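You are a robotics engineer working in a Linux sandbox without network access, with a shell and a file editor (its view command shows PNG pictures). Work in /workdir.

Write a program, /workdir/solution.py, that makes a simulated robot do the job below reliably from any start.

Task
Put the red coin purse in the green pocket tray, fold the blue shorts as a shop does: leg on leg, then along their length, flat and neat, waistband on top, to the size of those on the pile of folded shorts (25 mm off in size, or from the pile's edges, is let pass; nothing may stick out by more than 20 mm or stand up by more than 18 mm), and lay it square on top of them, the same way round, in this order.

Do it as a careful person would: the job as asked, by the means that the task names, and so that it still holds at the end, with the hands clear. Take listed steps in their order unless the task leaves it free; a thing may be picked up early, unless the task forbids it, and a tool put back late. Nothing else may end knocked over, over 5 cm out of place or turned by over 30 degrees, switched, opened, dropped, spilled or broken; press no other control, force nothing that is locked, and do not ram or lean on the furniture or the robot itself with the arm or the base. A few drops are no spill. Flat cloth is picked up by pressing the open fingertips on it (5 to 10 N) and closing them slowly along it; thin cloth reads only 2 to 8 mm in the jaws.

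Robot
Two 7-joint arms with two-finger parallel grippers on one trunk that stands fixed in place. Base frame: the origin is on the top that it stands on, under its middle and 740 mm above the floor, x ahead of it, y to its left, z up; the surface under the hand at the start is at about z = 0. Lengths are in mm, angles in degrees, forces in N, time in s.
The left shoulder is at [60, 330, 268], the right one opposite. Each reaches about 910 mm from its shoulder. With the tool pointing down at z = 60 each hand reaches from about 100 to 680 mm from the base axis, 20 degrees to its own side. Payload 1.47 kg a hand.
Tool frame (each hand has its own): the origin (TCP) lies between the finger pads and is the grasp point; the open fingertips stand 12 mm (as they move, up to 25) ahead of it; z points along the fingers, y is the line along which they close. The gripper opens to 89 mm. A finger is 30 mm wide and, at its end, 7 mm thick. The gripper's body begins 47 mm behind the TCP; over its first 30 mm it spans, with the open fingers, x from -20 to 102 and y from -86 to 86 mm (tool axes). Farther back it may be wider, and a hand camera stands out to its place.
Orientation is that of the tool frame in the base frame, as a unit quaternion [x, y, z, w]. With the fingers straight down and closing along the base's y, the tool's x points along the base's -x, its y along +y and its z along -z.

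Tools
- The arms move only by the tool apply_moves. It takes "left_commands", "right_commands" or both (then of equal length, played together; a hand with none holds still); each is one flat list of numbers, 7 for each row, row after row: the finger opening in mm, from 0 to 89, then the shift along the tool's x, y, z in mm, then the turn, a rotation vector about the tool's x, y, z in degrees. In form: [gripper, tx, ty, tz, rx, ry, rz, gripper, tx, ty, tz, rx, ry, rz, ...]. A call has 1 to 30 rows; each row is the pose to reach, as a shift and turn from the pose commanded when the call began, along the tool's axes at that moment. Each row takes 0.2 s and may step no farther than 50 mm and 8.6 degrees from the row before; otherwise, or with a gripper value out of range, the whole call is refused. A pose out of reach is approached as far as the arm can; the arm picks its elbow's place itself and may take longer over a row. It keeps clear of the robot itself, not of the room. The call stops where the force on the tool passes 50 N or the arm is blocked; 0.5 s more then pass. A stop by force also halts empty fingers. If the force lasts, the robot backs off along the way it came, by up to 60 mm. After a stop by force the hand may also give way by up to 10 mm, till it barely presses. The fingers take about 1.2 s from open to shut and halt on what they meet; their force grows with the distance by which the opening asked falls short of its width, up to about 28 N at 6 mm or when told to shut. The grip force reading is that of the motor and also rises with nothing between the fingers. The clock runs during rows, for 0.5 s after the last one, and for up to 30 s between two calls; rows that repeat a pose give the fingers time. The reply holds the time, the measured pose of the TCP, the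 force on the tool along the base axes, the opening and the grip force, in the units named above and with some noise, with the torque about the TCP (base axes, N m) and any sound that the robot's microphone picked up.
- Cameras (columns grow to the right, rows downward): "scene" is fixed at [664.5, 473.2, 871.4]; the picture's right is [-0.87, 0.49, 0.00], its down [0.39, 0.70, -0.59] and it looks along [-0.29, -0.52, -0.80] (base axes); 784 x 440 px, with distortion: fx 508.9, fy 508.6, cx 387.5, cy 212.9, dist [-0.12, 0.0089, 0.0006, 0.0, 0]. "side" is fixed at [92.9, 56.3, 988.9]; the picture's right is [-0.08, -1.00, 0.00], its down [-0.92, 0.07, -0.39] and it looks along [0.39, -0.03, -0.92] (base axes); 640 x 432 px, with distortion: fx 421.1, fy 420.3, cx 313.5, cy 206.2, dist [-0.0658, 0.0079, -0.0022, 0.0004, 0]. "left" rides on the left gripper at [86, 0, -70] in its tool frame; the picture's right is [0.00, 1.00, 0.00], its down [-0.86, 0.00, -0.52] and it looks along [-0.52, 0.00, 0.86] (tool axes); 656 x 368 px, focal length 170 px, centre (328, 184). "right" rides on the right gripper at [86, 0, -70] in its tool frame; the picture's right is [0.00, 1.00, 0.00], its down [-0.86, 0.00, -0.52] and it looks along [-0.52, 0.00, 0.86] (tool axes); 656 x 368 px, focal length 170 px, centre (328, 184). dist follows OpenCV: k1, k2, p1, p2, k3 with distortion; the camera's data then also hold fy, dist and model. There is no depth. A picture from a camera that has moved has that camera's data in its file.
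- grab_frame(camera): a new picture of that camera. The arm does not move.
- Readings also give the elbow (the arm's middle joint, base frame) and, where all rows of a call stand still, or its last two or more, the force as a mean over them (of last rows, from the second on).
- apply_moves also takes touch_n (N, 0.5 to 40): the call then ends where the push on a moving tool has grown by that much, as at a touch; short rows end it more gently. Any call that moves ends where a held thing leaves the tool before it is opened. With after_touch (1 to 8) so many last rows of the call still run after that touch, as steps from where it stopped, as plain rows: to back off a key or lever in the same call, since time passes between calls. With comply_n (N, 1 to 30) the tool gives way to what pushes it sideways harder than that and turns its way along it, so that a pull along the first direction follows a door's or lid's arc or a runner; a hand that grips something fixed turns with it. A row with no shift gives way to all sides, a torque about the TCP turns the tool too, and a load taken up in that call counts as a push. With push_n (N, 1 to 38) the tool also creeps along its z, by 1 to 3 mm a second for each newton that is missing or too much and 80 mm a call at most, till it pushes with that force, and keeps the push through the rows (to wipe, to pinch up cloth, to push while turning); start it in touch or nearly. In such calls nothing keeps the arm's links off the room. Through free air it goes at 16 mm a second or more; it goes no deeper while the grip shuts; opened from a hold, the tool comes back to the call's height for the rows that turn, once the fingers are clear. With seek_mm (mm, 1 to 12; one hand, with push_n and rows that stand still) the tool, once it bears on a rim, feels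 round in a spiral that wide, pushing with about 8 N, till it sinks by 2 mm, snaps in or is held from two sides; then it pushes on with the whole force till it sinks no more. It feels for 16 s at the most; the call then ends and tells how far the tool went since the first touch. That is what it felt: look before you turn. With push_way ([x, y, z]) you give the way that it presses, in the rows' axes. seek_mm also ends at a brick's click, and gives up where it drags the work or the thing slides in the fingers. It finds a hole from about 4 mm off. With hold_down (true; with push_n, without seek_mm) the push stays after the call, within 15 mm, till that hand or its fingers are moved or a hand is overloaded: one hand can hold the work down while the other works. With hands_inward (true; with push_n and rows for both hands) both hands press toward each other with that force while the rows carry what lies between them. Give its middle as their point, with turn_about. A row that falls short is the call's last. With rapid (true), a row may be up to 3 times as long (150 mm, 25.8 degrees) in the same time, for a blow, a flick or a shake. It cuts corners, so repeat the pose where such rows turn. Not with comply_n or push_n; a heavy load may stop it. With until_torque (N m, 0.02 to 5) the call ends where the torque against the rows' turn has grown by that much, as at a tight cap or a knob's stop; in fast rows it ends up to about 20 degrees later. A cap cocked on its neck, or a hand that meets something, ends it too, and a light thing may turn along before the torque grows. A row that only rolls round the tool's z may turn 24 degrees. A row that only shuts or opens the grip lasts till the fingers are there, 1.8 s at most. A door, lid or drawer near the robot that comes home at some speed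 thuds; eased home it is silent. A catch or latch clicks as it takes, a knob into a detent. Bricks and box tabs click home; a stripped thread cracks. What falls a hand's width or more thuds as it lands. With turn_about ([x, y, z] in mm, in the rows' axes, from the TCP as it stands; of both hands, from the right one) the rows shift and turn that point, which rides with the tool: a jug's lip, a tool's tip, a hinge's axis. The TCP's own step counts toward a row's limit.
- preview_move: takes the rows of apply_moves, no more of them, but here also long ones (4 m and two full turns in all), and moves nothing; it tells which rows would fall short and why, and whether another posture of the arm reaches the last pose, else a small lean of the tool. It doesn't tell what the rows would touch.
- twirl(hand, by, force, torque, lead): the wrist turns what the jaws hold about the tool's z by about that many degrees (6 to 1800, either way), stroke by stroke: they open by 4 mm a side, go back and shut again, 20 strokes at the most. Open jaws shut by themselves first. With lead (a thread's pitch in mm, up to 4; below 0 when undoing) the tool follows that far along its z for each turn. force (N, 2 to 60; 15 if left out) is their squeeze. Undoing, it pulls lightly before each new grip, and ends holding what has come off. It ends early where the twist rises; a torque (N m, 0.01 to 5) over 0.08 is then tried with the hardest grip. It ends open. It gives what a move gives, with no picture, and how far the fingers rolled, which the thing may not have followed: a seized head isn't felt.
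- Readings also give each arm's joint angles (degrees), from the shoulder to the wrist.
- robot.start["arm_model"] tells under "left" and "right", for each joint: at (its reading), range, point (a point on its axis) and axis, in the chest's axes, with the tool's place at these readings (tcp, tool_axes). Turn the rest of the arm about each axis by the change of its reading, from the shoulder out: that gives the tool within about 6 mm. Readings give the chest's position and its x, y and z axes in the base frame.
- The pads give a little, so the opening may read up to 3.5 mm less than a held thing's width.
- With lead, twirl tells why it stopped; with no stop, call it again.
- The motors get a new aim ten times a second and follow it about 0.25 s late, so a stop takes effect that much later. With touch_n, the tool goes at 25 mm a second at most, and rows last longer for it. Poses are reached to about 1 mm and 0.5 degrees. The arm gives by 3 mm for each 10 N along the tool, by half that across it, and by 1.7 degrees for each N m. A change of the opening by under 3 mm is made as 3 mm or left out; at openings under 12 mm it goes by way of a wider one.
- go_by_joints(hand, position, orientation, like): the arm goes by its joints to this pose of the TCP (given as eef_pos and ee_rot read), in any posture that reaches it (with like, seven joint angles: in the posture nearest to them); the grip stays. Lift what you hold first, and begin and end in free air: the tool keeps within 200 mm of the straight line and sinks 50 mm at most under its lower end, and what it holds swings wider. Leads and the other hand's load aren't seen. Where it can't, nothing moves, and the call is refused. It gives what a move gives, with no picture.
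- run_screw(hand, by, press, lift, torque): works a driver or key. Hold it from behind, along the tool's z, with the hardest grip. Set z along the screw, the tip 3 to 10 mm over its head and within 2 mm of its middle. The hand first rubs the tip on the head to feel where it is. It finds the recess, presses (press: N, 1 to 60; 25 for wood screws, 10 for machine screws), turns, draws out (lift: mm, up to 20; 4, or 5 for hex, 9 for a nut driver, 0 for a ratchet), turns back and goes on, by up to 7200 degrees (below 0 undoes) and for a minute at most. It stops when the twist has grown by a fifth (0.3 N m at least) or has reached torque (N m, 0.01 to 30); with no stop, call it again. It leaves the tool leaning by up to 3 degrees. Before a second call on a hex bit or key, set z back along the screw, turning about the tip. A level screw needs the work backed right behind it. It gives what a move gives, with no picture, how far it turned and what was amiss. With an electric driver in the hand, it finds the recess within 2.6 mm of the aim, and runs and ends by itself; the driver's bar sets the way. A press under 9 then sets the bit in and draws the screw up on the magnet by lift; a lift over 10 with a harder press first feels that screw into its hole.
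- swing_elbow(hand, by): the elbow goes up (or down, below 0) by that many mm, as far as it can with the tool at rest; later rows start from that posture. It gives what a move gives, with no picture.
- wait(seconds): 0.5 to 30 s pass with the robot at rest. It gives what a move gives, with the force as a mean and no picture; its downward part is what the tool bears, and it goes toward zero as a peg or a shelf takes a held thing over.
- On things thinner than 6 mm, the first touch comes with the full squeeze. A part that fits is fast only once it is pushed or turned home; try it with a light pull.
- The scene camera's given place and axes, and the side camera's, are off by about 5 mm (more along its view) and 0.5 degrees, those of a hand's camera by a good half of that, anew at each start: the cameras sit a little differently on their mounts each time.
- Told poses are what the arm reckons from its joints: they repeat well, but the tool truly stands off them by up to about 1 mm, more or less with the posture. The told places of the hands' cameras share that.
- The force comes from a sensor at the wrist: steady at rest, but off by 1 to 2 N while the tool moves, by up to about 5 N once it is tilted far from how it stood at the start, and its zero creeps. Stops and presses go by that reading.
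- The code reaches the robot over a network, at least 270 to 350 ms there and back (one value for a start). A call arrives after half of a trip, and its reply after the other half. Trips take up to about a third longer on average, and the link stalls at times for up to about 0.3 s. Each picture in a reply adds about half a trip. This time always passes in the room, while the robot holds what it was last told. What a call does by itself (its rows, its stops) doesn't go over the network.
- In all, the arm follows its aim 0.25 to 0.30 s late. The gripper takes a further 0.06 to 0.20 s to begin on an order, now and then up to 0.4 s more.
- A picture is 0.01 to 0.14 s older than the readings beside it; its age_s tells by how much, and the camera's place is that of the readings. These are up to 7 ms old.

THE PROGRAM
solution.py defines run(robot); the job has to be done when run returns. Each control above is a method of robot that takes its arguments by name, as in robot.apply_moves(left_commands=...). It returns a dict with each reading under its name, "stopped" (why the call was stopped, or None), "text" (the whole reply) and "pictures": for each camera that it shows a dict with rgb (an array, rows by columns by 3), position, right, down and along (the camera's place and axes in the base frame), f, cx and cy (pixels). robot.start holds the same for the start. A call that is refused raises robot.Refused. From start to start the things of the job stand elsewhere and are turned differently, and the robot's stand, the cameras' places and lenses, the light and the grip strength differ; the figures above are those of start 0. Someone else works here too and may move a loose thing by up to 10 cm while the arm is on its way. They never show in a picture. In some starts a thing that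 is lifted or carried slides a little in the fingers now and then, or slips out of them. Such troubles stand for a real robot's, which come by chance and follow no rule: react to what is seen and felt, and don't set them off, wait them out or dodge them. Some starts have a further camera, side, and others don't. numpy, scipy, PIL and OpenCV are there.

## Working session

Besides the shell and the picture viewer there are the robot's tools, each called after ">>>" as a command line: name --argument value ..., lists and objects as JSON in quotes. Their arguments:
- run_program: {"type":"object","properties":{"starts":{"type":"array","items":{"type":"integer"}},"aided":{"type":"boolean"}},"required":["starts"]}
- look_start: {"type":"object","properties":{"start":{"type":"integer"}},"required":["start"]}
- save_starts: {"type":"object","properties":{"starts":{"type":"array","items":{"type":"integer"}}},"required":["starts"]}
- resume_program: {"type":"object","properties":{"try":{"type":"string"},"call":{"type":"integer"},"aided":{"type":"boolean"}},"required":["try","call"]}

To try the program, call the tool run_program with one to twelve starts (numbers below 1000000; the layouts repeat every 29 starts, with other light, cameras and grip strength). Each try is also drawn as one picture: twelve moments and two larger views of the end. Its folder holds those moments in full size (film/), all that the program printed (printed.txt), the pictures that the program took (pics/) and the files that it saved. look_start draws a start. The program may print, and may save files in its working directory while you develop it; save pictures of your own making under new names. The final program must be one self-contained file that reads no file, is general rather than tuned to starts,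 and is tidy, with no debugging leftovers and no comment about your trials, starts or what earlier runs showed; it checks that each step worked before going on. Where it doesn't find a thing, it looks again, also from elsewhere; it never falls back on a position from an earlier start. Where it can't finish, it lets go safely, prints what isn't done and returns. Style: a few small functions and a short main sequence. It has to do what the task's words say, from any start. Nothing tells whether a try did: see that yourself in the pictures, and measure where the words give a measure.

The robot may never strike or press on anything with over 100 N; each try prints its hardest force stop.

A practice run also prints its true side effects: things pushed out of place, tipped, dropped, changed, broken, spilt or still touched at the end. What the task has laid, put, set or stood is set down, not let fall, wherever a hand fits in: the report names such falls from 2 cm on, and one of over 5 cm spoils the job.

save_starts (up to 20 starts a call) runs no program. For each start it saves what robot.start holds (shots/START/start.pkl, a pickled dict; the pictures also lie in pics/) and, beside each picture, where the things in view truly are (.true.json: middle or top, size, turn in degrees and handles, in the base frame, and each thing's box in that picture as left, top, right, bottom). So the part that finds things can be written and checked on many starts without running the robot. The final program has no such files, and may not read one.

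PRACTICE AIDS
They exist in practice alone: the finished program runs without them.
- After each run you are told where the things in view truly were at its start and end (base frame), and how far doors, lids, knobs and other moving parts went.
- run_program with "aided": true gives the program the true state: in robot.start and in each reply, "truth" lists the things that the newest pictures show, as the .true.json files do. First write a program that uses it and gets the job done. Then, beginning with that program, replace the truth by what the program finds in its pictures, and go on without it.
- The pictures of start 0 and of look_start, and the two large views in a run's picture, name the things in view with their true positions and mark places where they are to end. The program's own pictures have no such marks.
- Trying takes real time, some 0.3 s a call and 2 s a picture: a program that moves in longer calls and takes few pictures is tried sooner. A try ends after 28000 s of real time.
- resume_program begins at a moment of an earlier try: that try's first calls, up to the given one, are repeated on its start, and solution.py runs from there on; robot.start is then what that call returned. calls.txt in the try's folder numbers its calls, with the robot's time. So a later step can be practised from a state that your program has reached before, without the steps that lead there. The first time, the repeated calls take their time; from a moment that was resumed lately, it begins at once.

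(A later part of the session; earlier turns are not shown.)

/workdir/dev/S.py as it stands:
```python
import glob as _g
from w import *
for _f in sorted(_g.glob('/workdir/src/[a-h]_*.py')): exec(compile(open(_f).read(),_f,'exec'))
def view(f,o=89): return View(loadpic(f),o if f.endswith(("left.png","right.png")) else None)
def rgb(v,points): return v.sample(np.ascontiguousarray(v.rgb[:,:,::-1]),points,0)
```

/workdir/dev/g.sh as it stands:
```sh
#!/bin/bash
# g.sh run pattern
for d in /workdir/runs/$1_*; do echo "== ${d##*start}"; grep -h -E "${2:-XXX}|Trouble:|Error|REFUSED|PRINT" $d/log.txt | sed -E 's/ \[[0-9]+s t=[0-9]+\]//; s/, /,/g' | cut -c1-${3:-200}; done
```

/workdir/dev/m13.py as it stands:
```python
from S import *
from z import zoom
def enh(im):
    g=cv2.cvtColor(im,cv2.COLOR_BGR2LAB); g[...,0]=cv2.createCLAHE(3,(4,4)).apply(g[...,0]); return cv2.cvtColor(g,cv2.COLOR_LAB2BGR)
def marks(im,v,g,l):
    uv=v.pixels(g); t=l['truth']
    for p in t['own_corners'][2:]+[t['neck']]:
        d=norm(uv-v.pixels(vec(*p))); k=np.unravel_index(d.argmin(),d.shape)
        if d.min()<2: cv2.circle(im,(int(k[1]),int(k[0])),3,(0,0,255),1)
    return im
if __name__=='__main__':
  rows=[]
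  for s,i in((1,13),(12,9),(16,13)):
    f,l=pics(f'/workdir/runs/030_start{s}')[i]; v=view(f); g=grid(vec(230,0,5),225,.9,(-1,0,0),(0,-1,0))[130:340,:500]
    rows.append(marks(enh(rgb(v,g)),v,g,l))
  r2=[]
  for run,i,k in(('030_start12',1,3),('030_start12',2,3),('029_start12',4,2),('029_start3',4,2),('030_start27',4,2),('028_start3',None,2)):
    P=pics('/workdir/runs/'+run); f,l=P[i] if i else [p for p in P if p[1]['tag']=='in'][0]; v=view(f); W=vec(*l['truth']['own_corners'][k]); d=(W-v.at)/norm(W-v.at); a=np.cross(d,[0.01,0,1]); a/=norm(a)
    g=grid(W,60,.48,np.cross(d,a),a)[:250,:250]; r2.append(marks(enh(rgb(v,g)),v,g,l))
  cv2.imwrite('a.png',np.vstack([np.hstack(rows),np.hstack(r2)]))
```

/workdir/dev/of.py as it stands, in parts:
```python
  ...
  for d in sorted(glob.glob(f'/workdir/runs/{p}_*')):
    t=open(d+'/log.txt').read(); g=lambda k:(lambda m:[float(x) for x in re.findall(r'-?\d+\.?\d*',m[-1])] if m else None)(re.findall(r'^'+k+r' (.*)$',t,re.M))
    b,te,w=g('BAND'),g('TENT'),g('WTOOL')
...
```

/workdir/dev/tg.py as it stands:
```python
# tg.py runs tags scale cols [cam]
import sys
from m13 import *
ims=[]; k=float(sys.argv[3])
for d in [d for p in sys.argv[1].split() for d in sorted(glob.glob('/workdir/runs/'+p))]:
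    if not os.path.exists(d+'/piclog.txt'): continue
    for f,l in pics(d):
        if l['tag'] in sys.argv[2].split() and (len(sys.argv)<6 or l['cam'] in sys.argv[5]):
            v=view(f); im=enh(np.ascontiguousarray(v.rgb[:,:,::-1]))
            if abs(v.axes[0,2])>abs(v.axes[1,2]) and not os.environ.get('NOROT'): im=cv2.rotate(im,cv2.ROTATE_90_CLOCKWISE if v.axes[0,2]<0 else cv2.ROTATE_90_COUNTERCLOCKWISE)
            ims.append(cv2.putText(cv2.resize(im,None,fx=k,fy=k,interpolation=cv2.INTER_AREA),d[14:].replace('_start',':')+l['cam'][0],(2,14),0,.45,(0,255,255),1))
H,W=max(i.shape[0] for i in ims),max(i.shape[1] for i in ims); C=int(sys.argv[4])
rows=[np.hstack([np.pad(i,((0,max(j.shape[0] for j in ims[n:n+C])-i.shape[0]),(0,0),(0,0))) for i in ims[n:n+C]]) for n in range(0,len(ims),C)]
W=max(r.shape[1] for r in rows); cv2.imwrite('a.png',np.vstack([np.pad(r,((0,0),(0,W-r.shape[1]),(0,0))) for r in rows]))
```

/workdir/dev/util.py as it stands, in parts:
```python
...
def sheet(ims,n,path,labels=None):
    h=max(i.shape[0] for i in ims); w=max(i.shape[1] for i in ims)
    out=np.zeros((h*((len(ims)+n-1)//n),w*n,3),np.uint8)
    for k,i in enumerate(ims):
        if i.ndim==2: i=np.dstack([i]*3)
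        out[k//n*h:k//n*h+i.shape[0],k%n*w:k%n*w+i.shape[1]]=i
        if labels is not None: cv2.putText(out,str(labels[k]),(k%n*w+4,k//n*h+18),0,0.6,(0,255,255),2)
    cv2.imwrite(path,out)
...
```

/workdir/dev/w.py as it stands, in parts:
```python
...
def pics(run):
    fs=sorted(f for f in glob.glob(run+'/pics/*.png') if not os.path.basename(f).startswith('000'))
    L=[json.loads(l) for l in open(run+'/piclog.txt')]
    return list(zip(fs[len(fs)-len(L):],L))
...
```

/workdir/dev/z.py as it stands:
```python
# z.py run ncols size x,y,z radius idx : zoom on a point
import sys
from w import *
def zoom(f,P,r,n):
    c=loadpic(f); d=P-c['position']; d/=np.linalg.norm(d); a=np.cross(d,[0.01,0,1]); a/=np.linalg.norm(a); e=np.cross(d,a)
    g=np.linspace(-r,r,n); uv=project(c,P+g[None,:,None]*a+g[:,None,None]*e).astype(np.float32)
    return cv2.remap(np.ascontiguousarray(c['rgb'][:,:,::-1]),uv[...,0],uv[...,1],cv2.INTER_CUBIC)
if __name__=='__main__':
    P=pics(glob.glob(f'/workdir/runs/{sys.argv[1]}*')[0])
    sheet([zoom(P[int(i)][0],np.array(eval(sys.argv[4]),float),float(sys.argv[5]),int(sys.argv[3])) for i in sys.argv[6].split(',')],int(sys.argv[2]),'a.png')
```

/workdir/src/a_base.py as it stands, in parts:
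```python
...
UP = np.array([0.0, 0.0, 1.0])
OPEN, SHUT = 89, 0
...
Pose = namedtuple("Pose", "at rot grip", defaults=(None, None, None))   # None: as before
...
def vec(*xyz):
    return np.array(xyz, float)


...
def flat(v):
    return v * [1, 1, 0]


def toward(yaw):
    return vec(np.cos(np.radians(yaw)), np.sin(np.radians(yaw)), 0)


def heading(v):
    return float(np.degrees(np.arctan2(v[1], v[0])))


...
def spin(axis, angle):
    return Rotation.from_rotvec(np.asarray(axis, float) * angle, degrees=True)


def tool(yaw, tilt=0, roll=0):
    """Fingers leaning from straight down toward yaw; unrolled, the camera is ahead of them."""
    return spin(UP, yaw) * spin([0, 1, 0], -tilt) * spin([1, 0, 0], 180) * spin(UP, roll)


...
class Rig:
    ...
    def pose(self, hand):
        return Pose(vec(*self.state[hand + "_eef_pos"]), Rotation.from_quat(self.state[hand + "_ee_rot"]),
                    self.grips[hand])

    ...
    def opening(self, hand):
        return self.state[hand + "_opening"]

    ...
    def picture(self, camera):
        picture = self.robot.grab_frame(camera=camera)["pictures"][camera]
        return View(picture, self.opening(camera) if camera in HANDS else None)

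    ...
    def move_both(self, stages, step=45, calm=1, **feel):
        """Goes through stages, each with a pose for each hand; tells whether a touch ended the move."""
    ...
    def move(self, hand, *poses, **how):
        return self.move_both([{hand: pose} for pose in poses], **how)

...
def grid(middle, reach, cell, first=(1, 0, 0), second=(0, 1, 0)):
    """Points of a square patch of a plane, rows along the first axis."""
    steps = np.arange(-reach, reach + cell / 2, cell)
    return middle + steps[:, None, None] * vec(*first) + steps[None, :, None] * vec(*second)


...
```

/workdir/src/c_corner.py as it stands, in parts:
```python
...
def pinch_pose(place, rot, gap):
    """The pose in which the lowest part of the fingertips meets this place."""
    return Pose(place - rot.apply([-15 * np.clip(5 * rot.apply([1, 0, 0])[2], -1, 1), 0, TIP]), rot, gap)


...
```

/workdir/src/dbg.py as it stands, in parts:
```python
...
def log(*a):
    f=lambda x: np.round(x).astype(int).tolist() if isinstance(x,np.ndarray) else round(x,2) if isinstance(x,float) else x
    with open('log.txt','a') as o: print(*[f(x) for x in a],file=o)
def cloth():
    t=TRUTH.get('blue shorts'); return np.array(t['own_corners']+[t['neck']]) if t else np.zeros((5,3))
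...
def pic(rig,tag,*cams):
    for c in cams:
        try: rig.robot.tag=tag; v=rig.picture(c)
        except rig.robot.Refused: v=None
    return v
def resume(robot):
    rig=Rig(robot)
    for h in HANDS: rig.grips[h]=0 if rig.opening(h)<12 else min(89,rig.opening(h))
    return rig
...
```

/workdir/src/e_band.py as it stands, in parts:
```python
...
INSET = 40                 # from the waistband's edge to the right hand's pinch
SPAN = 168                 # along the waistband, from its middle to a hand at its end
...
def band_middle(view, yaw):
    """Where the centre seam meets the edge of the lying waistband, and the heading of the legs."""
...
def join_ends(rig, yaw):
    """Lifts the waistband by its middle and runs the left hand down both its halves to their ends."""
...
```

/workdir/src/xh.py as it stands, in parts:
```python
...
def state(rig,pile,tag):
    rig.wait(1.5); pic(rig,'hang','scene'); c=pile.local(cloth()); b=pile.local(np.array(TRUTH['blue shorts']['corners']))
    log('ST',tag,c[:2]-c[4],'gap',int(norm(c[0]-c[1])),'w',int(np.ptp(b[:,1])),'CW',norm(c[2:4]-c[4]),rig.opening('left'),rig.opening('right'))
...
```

View /workdir/dev/a.png

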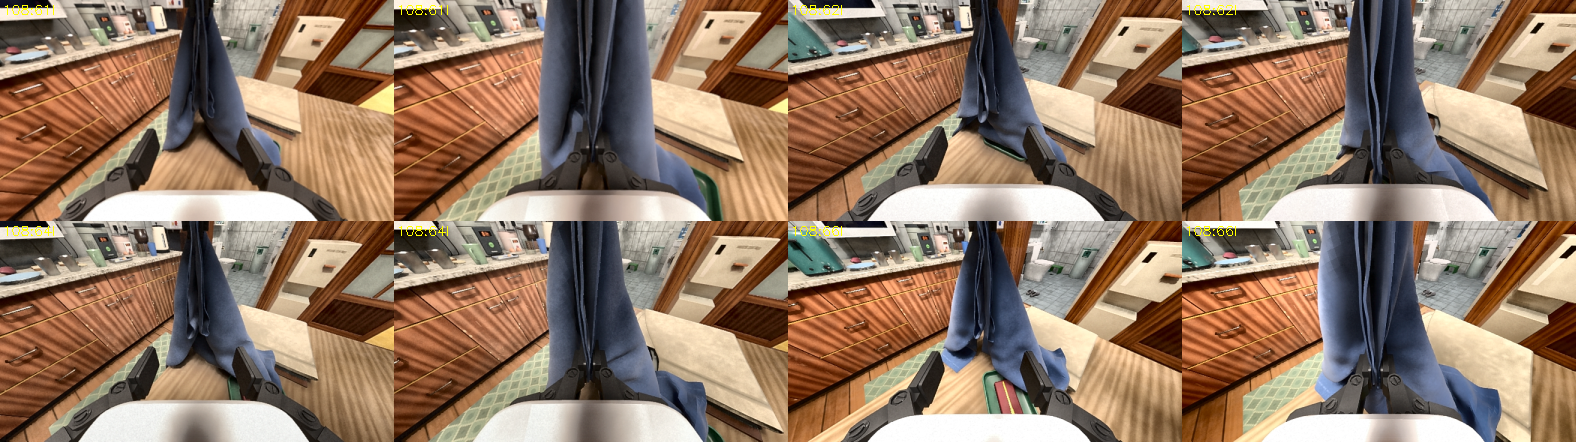

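```bash
cd /workdir; grep -h "tent" runs/108_start6[12]/log.txt | cut -c1-40; grep -A22 "def join\|def zip\|def fold" src/old/e_band_K.py src/old/e_band_M.py -h | grep -v "^$" | cut -c1-150 | head -50
cat > src/x15.py <<'E'
def run(robot):
    rig=resume(robot); r=rig.pose('right'); top0=r.at; yaw0=heading(r.rot.apply([1,0,0]))
    def trial(tag,d=(0,0,0),dyaw=0,aside=0,fy=0,deep=0,back=False,tilt=76,gap=18,pitch=0):
        top=top0+spin(UP,yaw0).apply(d); yaw=yaw0+dyaw; F=spin(UP,yaw)*spin([0,1,0],pitch)
        fork=lambda a,b,grip=None,s=aside: Pose(top+F.apply([a,s,-b]),F*tool(fy,tilt),grip)
        def ends():
            c=F.inv().apply(cloth()[2:4]-top); return c[::-1]
        try:
            rig.move_both([{'left':fork(-140,120,89),'right':Pose(top,F*tool(0))}],calm=3); pic(rig,'x','left'); e0=ends()
            rig.move('left',fork(-39,120),fork(-39,120,gap),Pose())
            rig.move('left',fork(-42,SPAN-4),fork(-42+deep,SPAN-4),*([fork(-42,SPAN-4)] if back else []),Pose(grip=SHUT),step=10); pic(rig,'zip','left'); e=ends()
            log('ST',tag,e0[:,:2],'->',e,'d',int(e[0,0]-e[1,0]),rig.opening('left'))
            rig.move('left',Pose(grip=89)); rig.move('left',fork(-140,120))
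        except Trouble as t: log('ST',tag,t)
    for tag,k in TESTS: trial(tag,**k)
E
cd src; ./v 'TESTS=[("base",{}),("base",{}),("as+25",dict(aside=25)),("as-25",dict(aside=-25)),("fy-30",dict(fy=-30)),("deep45",dict(deep=45,tilt=88,gap=13)),("deep70",dict(deep=70,tilt=88,gap=13)),("base",{}),("y+90",dict(d=(0,90,0))),("y-70",dict(d=(0,-70,0))),("yaw-20",dict(dyaw=-20)),("fwd",dict(d=(70,0,0))),("up130",dict(d=(40,0,130))),("up260",dict(d=(40,0,260),pitch=25)),("up260b",dict(d=(40,0,260),pitch=45))]' x15.py
```

```text
#70   pic17 left tent [[475,-236,12],[58
#70   pic17 left tent [[513,-198,2],[709
def join_ends(rig):
    """Lifts the waistband by its middle and strokes its halves together down to their ends."""
    top, yaw = vec(400, 30, 320), -70
    rig.move("left", Pose(top - 230 * toward(yaw) - 90 * UP, tool(yaw, 65)))
    rig.move("right", Pose(top, tool(yaw)), calm=4)
    rig.move("left", Pose(top - 140 * toward(yaw) - 150 * UP, tool(yaw, 70))); pic(rig,'tent','left'); log('TENT',spin(UP,-yaw).apply(cloth()[2:]-top)
    enclose(rig, "left", top - 25 * toward(yaw) - 120 * UP, tool(yaw, 70))
    rig.move("left", Pose(grip=18), Pose(top - 25 * toward(yaw) - 170 * UP), step=15)
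    rig.move("left", Pose(grip=SHUT))
--
def fold_over(rig):
    """Lays the left hand's half over the right hand's finger and lets it hang."""
    rig.move_both([{"right": Pose(vec(465, 0, 600), tool(25, 62)), "left": Pose(vec(430, 125, 690))},
                   {"right": PEAK, "left": Pose(PEAK.at + vec(5, 140, -60), tool(-55, 70, 45))}], calm=8)
    rig.move("left", Pose(grip=60), Pose(PEAK.at + vec(-75, 200, -80), grip=OPEN))
def join_ends(rig):
    """Takes both ends of the waistband, with their edges against the palm."""
    P=lambda a,z,g=None:Pose(PEAK.at+spin(UP,-20).apply([a,8,-z]),tool(-20,84),g)
    rig.move("left", P(-170,150)); rig.wait(3); pic(rig,'tent','left'); log('TENT',spin(UP,20).apply(cloth()[2:]-PEAK.at),rig.opening('right'))
    rig.move("left", P(-90,115), P(-25,115), P(-15,150), P(20,155), step=15); pic(rig,'zip','left')
    rig.move("left", Pose(grip=SHUT))
```

>>> resume_program --try "108_start62" --call 70 --aided true

```text
start 62: the program ran to its end; ended at 347 s after 87 calls; force stops 0; side effects: din shorts is still touched; picture: runs/109_start62/film.png
truly, at the start (base frame, mm): red coin purse middle [362.0, -324.0, 10.0], turned 133.0 degrees; din dish top [521.0, -79.0, 4.0], turned 148.0 degrees; blue shorts middle [415.0, -639.0, 34.0], its own corners (two of the hem, then the upper outer ends) [[443.0, -676.0, 1.0], [520.0, -571.0, 1.0], [440.0, -505.0, 5.0], [324.0, -600.0, 2.0]], the middle of its top edge [448.0, -568.0, 1.0], 18% lying open; green pocket tray middle [521.0, -79.0, 11.0], turned 148.0 degrees
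truly, at the end (base frame, mm): red coin purse middle [521.0, -77.0, 14.0], turned 57.0 degrees; din dish top [522.0, -78.0, 4.0], turned 147.0 degrees; blue shorts middle [603.0, -23.0, 128.0], its own corners (two of the hem, then the upper outer ends) [[485.0, -189.0, 7.0], [715.0, 21.0, -151.0], [563.0, 18.0, 182.0], [528.0, -48.0, 194.0]], the middle of its top edge [569.0, -10.0, 365.0], 17% lying open; green pocket tray middle [522.0, -78.0, 11.0], turned 147.0 degrees; folded beige shorts middle [664.0, -282.0, 30.0], turned 49.0 degrees; folded grey shorts middle [685.0, -285.0, 14.0], turned 47.0 degrees
```

>>> resume_program --try "108_start61" --call 70 --aided true

```text
start 61: the program ran to its end; ended at 361 s after 87 calls; force stops 0; side effects: din shorts is still touched; picture: runs/110_start61/film.png
truly, at the start (base frame, mm): red coin purse middle [383.0, -444.0, 10.0], turned 132.0 degrees; din dish top [454.0, -200.0, 4.0], turned 131.0 degrees; blue shorts middle [416.0, -709.0, 34.0], its own corners (two of the hem, then the upper outer ends) [[444.0, -746.0, 1.0], [520.0, -640.0, 1.0], [440.0, -575.0, 5.0], [325.0, -671.0, 2.0]], the middle of its top edge [448.0, -638.0, 1.0], 18% lying open; green pocket tray middle [454.0, -200.0, 11.0], turned 131.0 degrees
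truly, at the end (base frame, mm): red coin purse middle [452.0, -198.0, 14.0], turned -138.0 degrees; din dish top [454.0, -200.0, 4.0], turned 131.0 degrees; blue shorts middle [596.0, -73.0, 176.0], its own corners (two of the hem, then the upper outer ends) [[480.0, -189.0, 26.0], [617.0, 0.0, -95.0], [558.0, -46.0, 234.0], [554.0, -71.0, 229.0]], the middle of its top edge [553.0, -58.0, 418.0], 17% lying open; green pocket tray middle [454.0, -200.0, 11.0], turned 131.0 degrees
```

```bash
cd /workdir/dev; for r in 109 110; do ./g.sh $r "^(ST|CRASH)" 130; done
```

```text
== 62
ST base [[-42,-28],[-74,10]] -> [[-48,-2,-180],[-72,3,-167]] d 23 6.5
ST base [[-46,-26],[-75,11]] -> [[-48,-2,-180],[-72,4,-167]] d 23 5.2
ST as+25 [[-50,-26],[-76,13]] -> [[-29,19,-186],[-71,27,-169]] d 41 5.2
ST as-25 [[-33,-17],[-78,6]] -> [[-14,-25,-178],[-60,-24,-172]] d 46 6.8
ST fy-30 [[-26,-27],[-73,2]] -> [[-22,-14,-182],[-65,14,-172]] d 43 4.0
ST deep45 [[-31,-24],[-72,13]] -> [[17,-8,-185],[-26,1,-182]] d 42 5.2
ST deep70 [[-38,-27],[-60,4]] -> [[42,-10,-182],[16,-1,-181]] d 26 4.3
ST base [[-135,-51],[-57,27]] -> [[-89,-8,-166],[-36,0,-176]] d -53 4.8
ST y+90 [[-88,-38],[-40,25]] -> [[-91,-7,-169],[-38,0,-179]] d -52 4.8
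ST y-70 [[-66,-50],[-38,22]] -> [[-89,-6,-165],[-37,0,-178]] d -52 4.8
ST yaw-20 [[-77,-49],[-41,17]] -> [[-90,-6,-167],[-39,0,-178]] d -50 4.8
ST fwd [[-82,-33],[-40,33]] -> [[-90,-8,-168],[-42,1,-180]] d -47 5.5
ST up130 a hand could not reach its place
ST up260 a hand could not reach its place
ST up260b a hand could not reach its place
== 61
ST base [[-52,-30],[-36,11]] -> [[-53,0,-181],[-35,2,-181]] d -17 5.2
ST base [[-54,-22],[-37,7]] -> [[-44,1,-186],[-31,3,-183]] d -12 5.2
ST as+25 [[-45,-24],[-35,4]] -> [[-30,16,-189],[-23,27,-180]] d -6 4.8
ST as-25 [[-41,-24],[-33,9]] -> [[-38,-22,-187],[-31,-21,-184]] d -6 8.5
ST fy-30 [[-40,-22],[-33,4]] -> [[-33,-8,-189],[-33,-3,-184]] d 0 7.2
ST deep45 [[-37,-23],[-33,7]] -> [[19,-2,-191],[17,3,-185]] d 2 6.8
ST deep70 [[-28,-16],[-26,11]] -> [[41,-3,-186],[39,1,-180]] d 2 6.4
ST base [[-27,-19],[-29,11]] -> [[-27,-2,-190],[-27,1,-185]] d 0 6.4
ST y+90 [[-28,-35],[-33,0]] -> [[-29,-2,-191],[-28,2,-185]] d -1 5.2
ST y-70 [[-28,14],[-24,33]] -> [[-21,-5,-193],[-25,1,-186]] d 3 4.8
ST yaw-20 [[-25,-25],[-34,3]] -> [[-22,-8,-192],[-25,0,-188]] d 3 6.8
ST fwd [[-42,-9],[-40,21]] -> [[-28,2,-190],[-30,3,-184]] d 2 8.5
ST up130 a hand could not reach its place
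ST up260 a hand could not reach its place
ST up260b a hand could not reach its place
```

```bash
cd /workdir; cat > src/x16.py <<'E'
def run(robot):
    rig=resume(robot); r=rig.pose('right'); top=r.at; yaw=heading(r.rot.apply([1,0,0])); F=spin(UP,yaw)
    fork=lambda a,b,grip=None,tilt=76: Pose(top+F.apply([a,0,-b]),F*tool(0,tilt),grip)
    rig.move('left',fork(-39,120))
    for s in STEPS:
        rig.move('left',*[fork(*p) for p in s],step=10); pic(rig,'zip','left'); e=F.inv().apply(cloth()[2:]-top)[[1,0,2]]
        log('ST',s[-1],e,'d',int(e[0,0]-e[1,0]),rig.opening('left'),rig.opening('right'),vec(*rig.state['right_ft_force']))
E
cd src; ./v 'STEPS=[[(-39,120,24),(-39,120),(-42,160)],[(-15,165,24,88)],[(5,165,24,88)],[(20,165,24,88)],[(-35,164)],[(-35,164,0)]]' x16.py
```

```text
(no output)
```

>>> resume_program --try "108_start62" --call 70 --aided true

```text
start 62: the program ran to its end; ended at 161 s after 13 calls; force stops 0; side effects: din shorts is still touched; picture: runs/111_start62/film.png
truly, at the start (base frame, mm): red coin purse middle [362.0, -324.0, 10.0], turned 133.0 degrees; din dish top [521.0, -79.0, 4.0], turned 148.0 degrees; blue shorts middle [415.0, -639.0, 34.0], its own corners (two of the hem, then the upper outer ends) [[443.0, -676.0, 1.0], [520.0, -571.0, 1.0], [440.0, -505.0, 5.0], [324.0, -600.0, 2.0]], the middle of its top edge [448.0, -568.0, 1.0], 18% lying open; green pocket tray middle [521.0, -79.0, 11.0], turned 148.0 degrees
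truly, at the end (base frame, mm): din dish top [521.0, -78.0, 4.0], turned 148.0 degrees; blue shorts middle [568.0, -16.0, 102.0], its own corners (two of the hem, then the upper outer ends) [[506.0, -199.0, 2.0], [709.0, 6.0, -167.0], [475.0, 4.0, 162.0], [497.0, -4.0, 149.0]], the middle of its top edge [508.0, -3.0, 335.0], 18% lying open; green pocket tray middle [521.0, -78.0, 11.0], turned 148.0 degrees; folded beige shorts middle [664.0, -282.0, 30.0], turned 49.0 degrees; linen board middle [669.0, -280.0, 3.0], turned 48.0 degrees; folded grey shorts middle [685.0, -285.0, 14.0], turned 47.0 degrees
```

>>> resume_program --try "108_start61" --call 70 --aided true

```text
start 61: the program ran to its end; ended at 168 s after 13 calls; force stops 0; side effects: din shorts is still touched; picture: runs/112_start61/film.png
truly, at the start (base frame, mm): red coin purse middle [383.0, -444.0, 10.0], turned 132.0 degrees; din dish top [454.0, -200.0, 4.0], turned 131.0 degrees; blue shorts middle [416.0, -709.0, 34.0], its own corners (two of the hem, then the upper outer ends) [[444.0, -746.0, 1.0], [520.0, -640.0, 1.0], [440.0, -575.0, 5.0], [325.0, -671.0, 2.0]], the middle of its top edge [448.0, -638.0, 1.0], 18% lying open; green pocket tray middle [454.0, -200.0, 11.0], turned 131.0 degrees
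truly, at the end (base frame, mm): red coin purse middle [452.0, -198.0, 14.0], turned -138.0 degrees; din dish top [454.0, -200.0, 4.0], turned 131.0 degrees; blue shorts middle [552.0, -66.0, 108.0], its own corners (two of the hem, then the upper outer ends) [[477.0, -232.0, 16.0], [585.0, 25.0, -169.0], [512.0, -42.0, 148.0], [492.0, -41.0, 149.0]], the middle of its top edge [504.0, -41.0, 335.0], 22% lying open; green pocket tray middle [454.0, -200.0, 11.0], turned 131.0 degrees; folded beige shorts middle [655.0, -358.0, 30.0], turned 43.0 degrees; linen board middle [660.0, -357.0, 3.0], turned 42.0 degrees; folded grey shorts middle [677.0, -365.0, 14.0], turned 41.0 degrees
```

```bash
cd /workdir/dev; for r in 111 112; do ./g.sh $r "^(ST|CRASH)" 130; done; python3 tg.py '111*' 'zip' 0.6 3
```

```text
== 62
ST (-42,160) [[-50,-13,-181],[-72,12,-168],[-37,1,12]] d 21 24.0 6.0 [0,0,-5]
ST (-15,165,24,88) [[-25,-12,-183],[-48,12,-174],[-37,-1,12]] d 23 24.0 6.0 [0,0,-4]
ST (5,165,24,88) [[-5,-11,-182],[-29,8,-175],[-36,-3,10]] d 24 24.0 6.0 [1,-1,-5]
ST (20,165,24,88) [[10,-11,-181],[-15,9,-175],[-36,-4,8]] d 25 24.0 6.0 [2,-1,-6]
ST (-35,164) [[-48,-11,-176],[-71,12,-163],[-37,0,10]] d 22 23.6 6.0 [0,-1,-5]
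ST (-35,164,0) [[-48,-2,-176],[-70,4,-163],[-37,0,10]] d 21 5.5 6.0 [0,0,-5]
== 61
ST (-42,160) [[-53,-10,-180],[-35,9,-180],[-38,4,9]] d -17 24.4 8.1 [0,0,-2]
ST (-15,165,24,88) [[-41,-14,-181],[-22,11,-181],[-38,4,8]] d -18 24.4 8.1 [0,0,-2]
ST (5,165,24,88) [[-33,-13,-182],[-16,13,-181],[-38,5,8]] d -16 24.4 8.1 [1,0,-2]
ST (20,165,24,88) [[-20,-13,-182],[-3,13,-180],[-38,4,6]] d -17 24.4 8.1 [1,0,-2]
ST (-35,164) [[-49,-11,-178],[-31,7,-180],[-38,3,8]] d -18 24.4 8.1 [0,0,-2]
ST (-35,164,0) [[-49,0,-178],[-30,4,-179],[-38,3,8]] d -19 6.0 8.1 [0,0,-2]
```

View /workdir/dev/a.png

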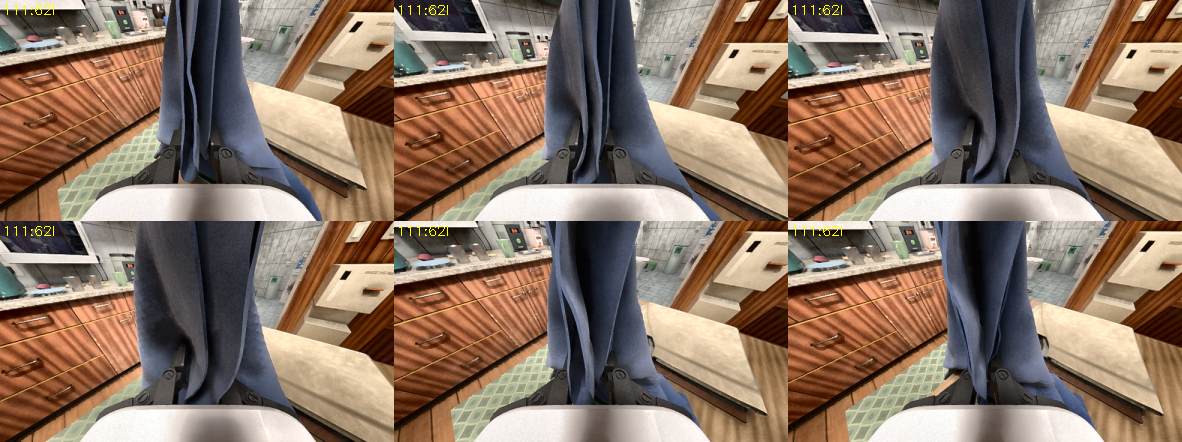

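```bash
cd /workdir; grep -h "pic.*take_middle" runs/108_start6[1259]/log.txt | cut -c1-40
cat > src/x17.py <<'E'
def ends(rig,tag):
    pic(rig,'pin','right'); p=rig.pose('right'); e=spin(UP,-heading(p.rot.apply([1,0,0]))).apply(cloth()[2:]-flat(p.at)); e[:2]=e[:2][np.argsort(e[:2,1])]
    log('ST',tag,e,'d',int(e[0,0]-e[1,0]),rig.opening('right')); return e
def run(robot):
    rig=resume(robot); middle,yaw=band_middle(rig.picture('right'),-8)
    pose=pinch_pose(middle+INSET*toward(yaw)+14*UP,tool(yaw+3.3),GAP)
    rig.move('right',pose._replace(at=pose.at+40*UP),pose); ends(rig,'before')
    rig.move('right',Pose(rig.pose('right').at-30*UP),step=5,touch_n=4)
    rig.move('right',Pose(),Pose(grip=GAP/2),Pose(grip=SHUT),push_n=PUSH); e=ends(rig,'pinch')
    if FIX:
        a=np.degrees(((e[0,0]+INSET)/-e[0,1]-(e[1,0]+INSET)/e[1,1])/2); at=rig.pose('right').at
        rig.move('right',Pose(at+5*UP)); rig.move('right',Pose(grip=26)); rig.move('right',Pose(rot=tool(yaw+3.3+a))); rig.move('right',Pose(grip=SHUT)); log('ST',a); ends(rig,'again')
    join_ends(rig,yaw); pic(rig,'zip','left'); p=rig.pose('left'); w=p.rot.inv().apply(cloth()[2:]-p.at); log('ST',w,'d',int(w[1,2]-w[0,2]))
E
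cd src; ./v 'GAP,PUSH,FIX=86,7,1' x17.py
```

```text
#62   pic16 right take_middle [[473,-237
#62   pic16 right take_middle [[513,-198
#62   pic16 right take_middle [[490,-231
#76   pic25 right take_middle [[461,-235
```

>>> resume_program --try "108_start62" --call 62 --aided true

```text
start 62: the program ran to its end; ended at 171 s after 19 calls; force stops 0; side effects: din shorts is still touched; picture: runs/113_start62/film.png
truly, at the start (base frame, mm): red coin purse middle [362.0, -324.0, 10.0], turned 133.0 degrees; din dish top [521.0, -79.0, 4.0], turned 148.0 degrees; blue shorts middle [415.0, -639.0, 34.0], its own corners (two of the hem, then the upper outer ends) [[443.0, -676.0, 1.0], [520.0, -571.0, 1.0], [440.0, -505.0, 5.0], [324.0, -600.0, 2.0]], the middle of its top edge [448.0, -568.0, 1.0], 18% lying open; green pocket tray middle [521.0, -79.0, 11.0], turned 148.0 degrees
truly, at the end (base frame, mm): red coin purse middle [521.0, -77.0, 14.0], turned 57.0 degrees; din dish top [521.0, -78.0, 4.0], turned 148.0 degrees; blue shorts middle [558.0, -27.0, 110.0], its own corners (two of the hem, then the upper outer ends) [[513.0, -198.0, 2.0], [701.0, 0.0, -164.0], [460.0, 2.0, 171.0], [494.0, -6.0, 148.0]], the middle of its top edge [509.0, -5.0, 344.0], 18% lying open; green pocket tray middle [521.0, -78.0, 11.0], turned 148.0 degrees; folded beige shorts middle [664.0, -282.0, 30.0], turned 49.0 degrees; linen board middle [669.0, -280.0, 3.0], turned 48.0 degrees; folded grey shorts middle [685.0, -285.0, 14.0], turned 47.0 degrees
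```

>>> resume_program --try "108_start61" --call 62 --aided true

```text
start 61: the program ran to its end; ended at 179 s after 19 calls; force stops 0; side effects: din shorts is still touched; picture: runs/114_start61/film.png
truly, at the start (base frame, mm): red coin purse middle [383.0, -444.0, 10.0], turned 132.0 degrees; din dish top [454.0, -200.0, 4.0], turned 131.0 degrees; blue shorts middle [416.0, -709.0, 34.0], its own corners (two of the hem, then the upper outer ends) [[444.0, -746.0, 1.0], [520.0, -640.0, 1.0], [440.0, -575.0, 5.0], [325.0, -671.0, 2.0]], the middle of its top edge [448.0, -638.0, 1.0], 18% lying open; green pocket tray middle [454.0, -200.0, 11.0], turned 131.0 degrees
truly, at the end (base frame, mm): red coin purse middle [452.0, -198.0, 14.0], turned -138.0 degrees; din dish top [454.0, -200.0, 4.0], turned 131.0 degrees; blue shorts middle [552.0, -68.0, 108.0], its own corners (two of the hem, then the upper outer ends) [[476.0, -231.0, 19.0], [592.0, 6.0, -173.0], [491.0, -40.0, 150.0], [490.0, -44.0, 149.0]], the middle of its top edge [505.0, -44.0, 339.0], 23% lying open; green pocket tray middle [454.0, -200.0, 11.0], turned 131.0 degrees; folded beige shorts middle [655.0, -358.0, 30.0], turned 43.0 degrees; linen board middle [660.0, -357.0, 3.0], turned 42.0 degrees; folded grey shorts middle [677.0, -365.0, 14.0], turned 41.0 degrees
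```

```bash
cd /workdir/dev; for r in 113 114; do ./g.sh $r "^(ST|CRASH|TENT)" 130; done; python3 tg.py '113* 114*' 'pin' 0.7 3
```

```text
== 62
ST before [[-59,-176,14],[-22,189,8],[-41,2,2]] d -37 86.4
ST pinch [[-71,-137,14],[-33,153,11],[-37,5,41]] d -37 7.6
ST -7.71
ST again [[-52,-147,14],[-51,148,11],[-35,2,45]] d 0 6.8
TENT [[-87,-3,-155],[-47,-20,-176],[-35,0,14]] 6.5
ST [[-5,-3,-42],[-19,2,-3],[175,0,-35]] d 39
== 61
ST before [[-54,-178,15],[-12,189,6],[-42,3,2]] d -41 85.5
ST pinch [[-67,-140,16],[-26,158,8],[-38,6,37]] d -40 7.5
ST -8.01
ST again [[-50,-148,15],[-43,154,7],[-36,4,39]] d -6 6.4
TENT [[-50,6,-179],[-48,-36,-174],[-37,3,9]] 6.4
ST [[-18,-3,-5],[-19,1,-5],[169,-1,-36]] d 0
```

View /workdir/dev/a.png

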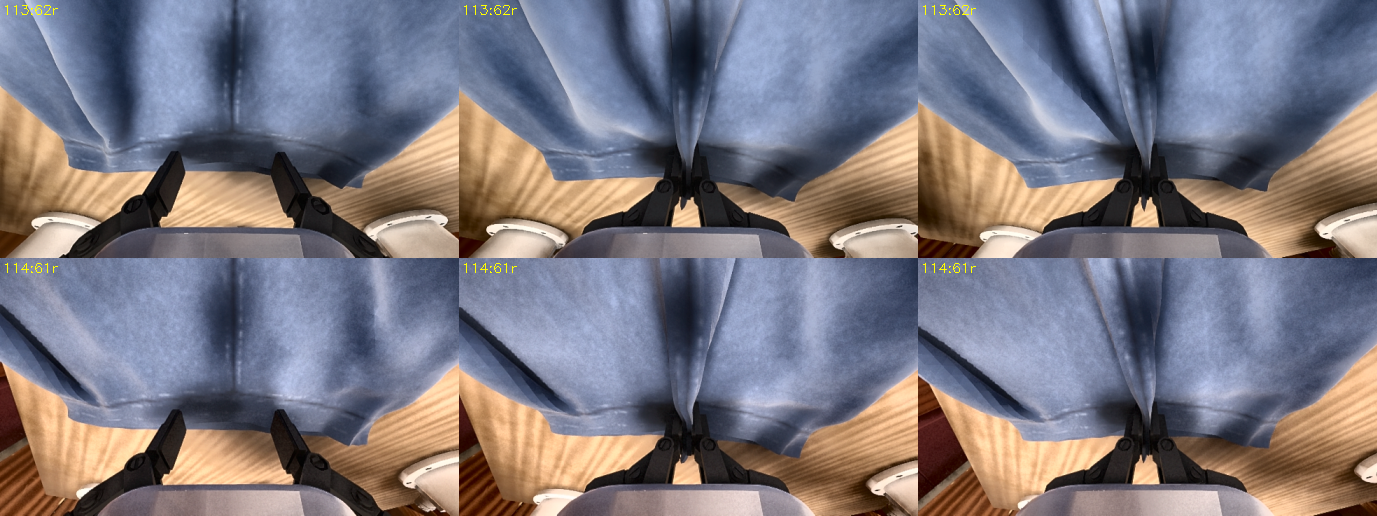

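```bash
cd /workdir/dev; cat > bd3.py <<'E'
import sys,re
from m13 import *
R=[]
for d in [d for p in sys.argv[1].split() for d in sorted(glob.glob('/workdir/runs/'+p))]:
    t=open(d+'/log.txt').read(); g=lambda k:(lambda m:[float(x) for x in re.findall(r'-?\d+\.?\d*',m[-1])] if m else None)(re.findall(r'^'+k+r' (.*)$',t,re.M))
    b,w=g('BAND'),g('WTOOL')
    if not w: continue
    Z=np.array(w[1:10]).reshape(3,3); D=int(Z[1,2]-Z[0,2]); f,l=[p for p in pics(d) if p[1]['tag']=='take_middle'][-1]; v=view(f); A=b[3]
    G=grid(vec(*b[:2],8)+10*toward(A),240,1.5,-toward(A),-toward(A+90))[:200,:320]
    im=marks(enh(rgb(v,G)),v,G,l).copy(); cv2.line(im,(160,0),(160,20),(0,255,255),1); R.append((D,cv2.putText(im,f"{d.split('start')[1]} d={D}",(2,195),0,.45,(0,0,0),1)))
sheet([r[1] for r in sorted(R,key=lambda r:r[0])],5,'a.png')
E
python3 bd3.py '108_*'
```

```text
(no output)
```

View /workdir/dev/a.png

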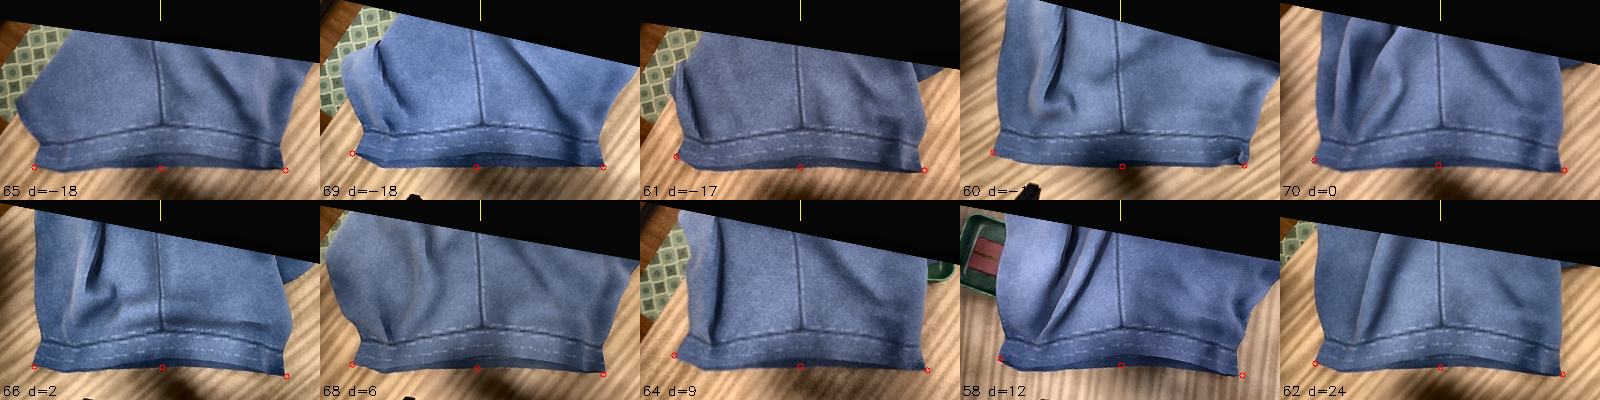

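```bash
cd /workdir/src; ./v 'GAP,PUSH,FIX=54,9,0' x17.py
```

```text
(no output)
```

>>> resume_program --try "108_start62" --call 62 --aided true

```text
start 62: the program ran to its end; ended at 159 s after 14 calls; force stops 0; side effects: din shorts is still touched; picture: runs/115_start62/film.png
truly, at the start (base frame, mm): red coin purse middle [362.0, -324.0, 10.0], turned 133.0 degrees; din dish top [521.0, -79.0, 4.0], turned 148.0 degrees; blue shorts middle [415.0, -639.0, 34.0], its own corners (two of the hem, then the upper outer ends) [[443.0, -676.0, 1.0], [520.0, -571.0, 1.0], [440.0, -505.0, 5.0], [324.0, -600.0, 2.0]], the middle of its top edge [448.0, -568.0, 1.0], 18% lying open; green pocket tray middle [521.0, -79.0, 11.0], turned 148.0 degrees
truly, at the end (base frame, mm): din dish top [521.0, -79.0, 4.0], turned 148.0 degrees; blue shorts middle [557.0, -22.0, 89.0], its own corners (two of the hem, then the upper outer ends) [[513.0, -199.0, 2.0], [699.0, 7.0, -187.0], [468.0, 4.0, 144.0], [497.0, -27.0, 133.0]], the middle of its top edge [508.0, -7.0, 316.0], 20% lying open; green pocket tray middle [521.0, -79.0, 11.0], turned 148.0 degrees; folded beige shorts middle [664.0, -282.0, 30.0], turned 49.0 degrees; linen board middle [669.0, -280.0, 3.0], turned 48.0 degrees; folded grey shorts middle [685.0, -285.0, 14.0], turned 47.0 degrees
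```

>>> resume_program --try "108_start61" --call 62 --aided true

```text
start 61: the program ran to its end; ended at 165 s after 14 calls; force stops 0; side effects: din shorts is still touched; picture: runs/116_start61/film.png
truly, at the start (base frame, mm): red coin purse middle [383.0, -444.0, 10.0], turned 132.0 degrees; din dish top [454.0, -200.0, 4.0], turned 131.0 degrees; blue shorts middle [416.0, -709.0, 34.0], its own corners (two of the hem, then the upper outer ends) [[444.0, -746.0, 1.0], [520.0, -640.0, 1.0], [440.0, -575.0, 5.0], [325.0, -671.0, 2.0]], the middle of its top edge [448.0, -638.0, 1.0], 18% lying open; green pocket tray middle [454.0, -200.0, 11.0], turned 131.0 degrees
truly, at the end (base frame, mm): din dish top [454.0, -200.0, 4.0], turned 131.0 degrees; blue shorts middle [545.0, -67.0, 98.0], its own corners (two of the hem, then the upper outer ends) [[475.0, -237.0, 11.0], [592.0, 13.0, -184.0], [506.0, -35.0, 135.0], [492.0, -57.0, 130.0]], the middle of its top edge [502.0, -46.0, 320.0], 23% lying open; green pocket tray middle [454.0, -200.0, 11.0], turned 131.0 degrees; folded beige shorts middle [655.0, -358.0, 30.0], turned 43.0 degrees; linen board middle [660.0, -357.0, 3.0], turned 42.0 degrees; folded grey shorts middle [677.0, -365.0, 14.0], turned 41.0 degrees
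```

```bash
cd /workdir/dev; for r in 115 116; do ./g.sh $r "^(ST|CRASH|TENT)" 130; done; python3 tg.py '115* 116*' 'tent zip' 0.6 4
```

```text
== 62
ST before [[-59,-176,14],[-23,189,8],[-41,2,2]] d -35 52.8
ST pinch [[-66,-159,13],[-31,172,11],[-41,0,22]] d -35 8.8
TENT [[-74,-6,-186],[-44,-27,-202],[-37,-4,-10]] 8.4
ST [[-31,-5,-29],[-33,24,4],[146,2,-32]] d 33
== 61
ST before [[-53,-178,15],[-12,189,6],[-41,3,2]] d -41 53.6
ST pinch [[-61,-161,15],[-23,171,7],[-40,0,22]] d -38 8.5
TENT [[-40,1,-196],[-40,-38,-199],[-39,-2,-10]] 8.5
ST [[-29,-10,10],[-36,15,4],[150,3,-36]] d -6
```

View /workdir/dev/a.png

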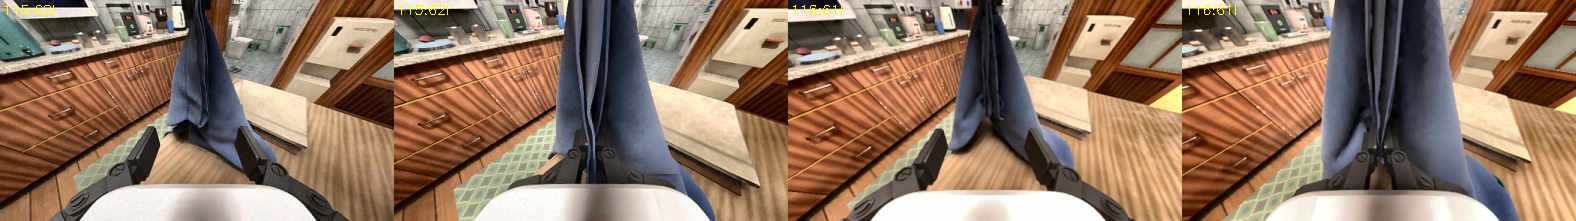

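```bash
cd /workdir/dev; cat > pn.py <<'E'
import sys
from m13 import *
ims=[]
for d in [d for p in sys.argv[1].split() for d in sorted(glob.glob('/workdir/runs/'+p))]:
    for f,l in [p for p in pics(d) if p[1]['tag']=='pin'][:int(sys.argv[2])]:
        v=view(f); A=heading(Rotation.from_quat(l['right_ee_rot']).apply([1,0,0])); P=flat(vec(*l['right_eef_pos']))
        G=grid(P+8*UP,200,.8,-toward(A),-toward(A+90))[60:340,:500]
        im=marks(enh(rgb(v,G)),v,G,l).copy(); cv2.line(im,(250,0),(250,30),(0,255,255),1); cv2.line(im,(0,190),(500,190),(0,255,255),1); ims.append(im)
sheet(ims,int(sys.argv[3]),'a.png')
E
python3 pn.py '113* 114*' 2 2
```

```text
(no output)
```

View /workdir/dev/a.png

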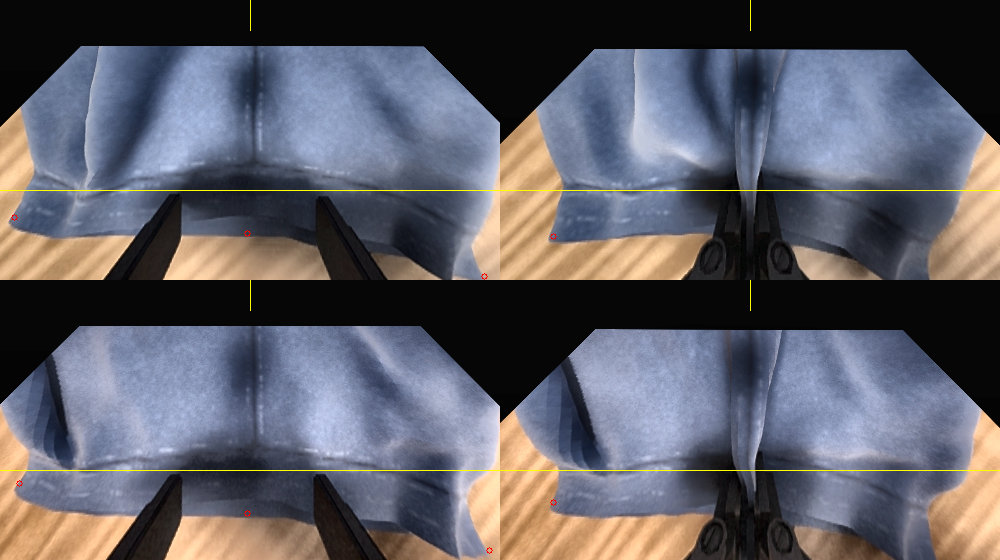

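```bash
cd /workdir/src; ./v 'STEPS=[[(-20,150,89,88)],[(0,150,89,88)],[(12,150,89,88)],[(25,150,89,88)],[(25,150,50,88),(25,150,50,88)],[(25,150,25,88),(25,150,25,88)],[(25,150,0,88)],[(8,155,0,88)]]' x16.py
```

```text
(no output)
```

>>> resume_program --try "108_start62" --call 70 --aided true

```text
start 62: the program ran to its end; ended at 164 s after 17 calls; force stops 0; side effects: din shorts is still touched; picture: runs/117_start62/film.png
truly, at the start (base frame, mm): red coin purse middle [362.0, -324.0, 10.0], turned 133.0 degrees; din dish top [521.0, -79.0, 4.0], turned 148.0 degrees; blue shorts middle [415.0, -639.0, 34.0], its own corners (two of the hem, then the upper outer ends) [[443.0, -676.0, 1.0], [520.0, -571.0, 1.0], [440.0, -505.0, 5.0], [324.0, -600.0, 2.0]], the middle of its top edge [448.0, -568.0, 1.0], 18% lying open; green pocket tray middle [521.0, -79.0, 11.0], turned 148.0 degrees
truly, at the end (base frame, mm): din dish top [521.0, -78.0, 4.0], turned 148.0 degrees; blue shorts middle [574.0, -14.0, 107.0], its own corners (two of the hem, then the upper outer ends) [[512.0, -201.0, 2.0], [678.0, 59.0, -169.0], [506.0, 3.0, 148.0], [516.0, -20.0, 145.0]], the middle of its top edge [508.0, -5.0, 335.0], 16% lying open; green pocket tray middle [521.0, -78.0, 11.0], turned 148.0 degrees; folded beige shorts middle [664.0, -282.0, 30.0], turned 49.0 degrees; linen board middle [669.0, -280.0, 3.0], turned 48.0 degrees; folded grey shorts middle [685.0, -285.0, 14.0], turned 47.0 degrees
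```

```bash
cd /workdir/dev; for r in 117; do ./g.sh $r "^(ST|CRASH)" 130; done; python3 tg.py '117*' 'zip' 0.6 4
```

```text
== 62
ST (-20,150,89,88) [[-31,-24,-177],[-66,7,-169],[-37,1,13]] d 35 88.3 6.0 [0,0,-3]
ST (0,150,89,88) [[-12,-22,-177],[-47,8,-172],[-37,0,12]] d 35 88.3 6.0 [0,0,-3]
ST (12,150,89,88) [[0,-22,-175],[-35,8,-171],[-37,-1,12]] d 35 88.3 6.0 [1,0,-3]
ST (25,150,89,88) [[14,-25,-172],[-22,9,-171],[-36,-2,10]] d 36 88.3 6.0 [1,0,-3]
ST (25,150,50,88) [[10,-27,-173],[-22,7,-173],[-36,-2,10]] d 32 65.2 6.0 [1,0,-3]
ST (25,150,25,88) [[-4,-19,-178],[-22,6,-173],[-36,-2,10]] d 17 25.2 6.0 [1,0,-2]
ST (25,150,0,88) [[-10,-17,-177],[-23,5,-173],[-36,-3,9]] d 12 12.0 6.0 [1,0,-3]
ST (8,155,0,88) [[-27,-16,-180],[-39,6,-177],[-36,-2,10]] d 11 12.0 6.0 [0,0,-4]
```

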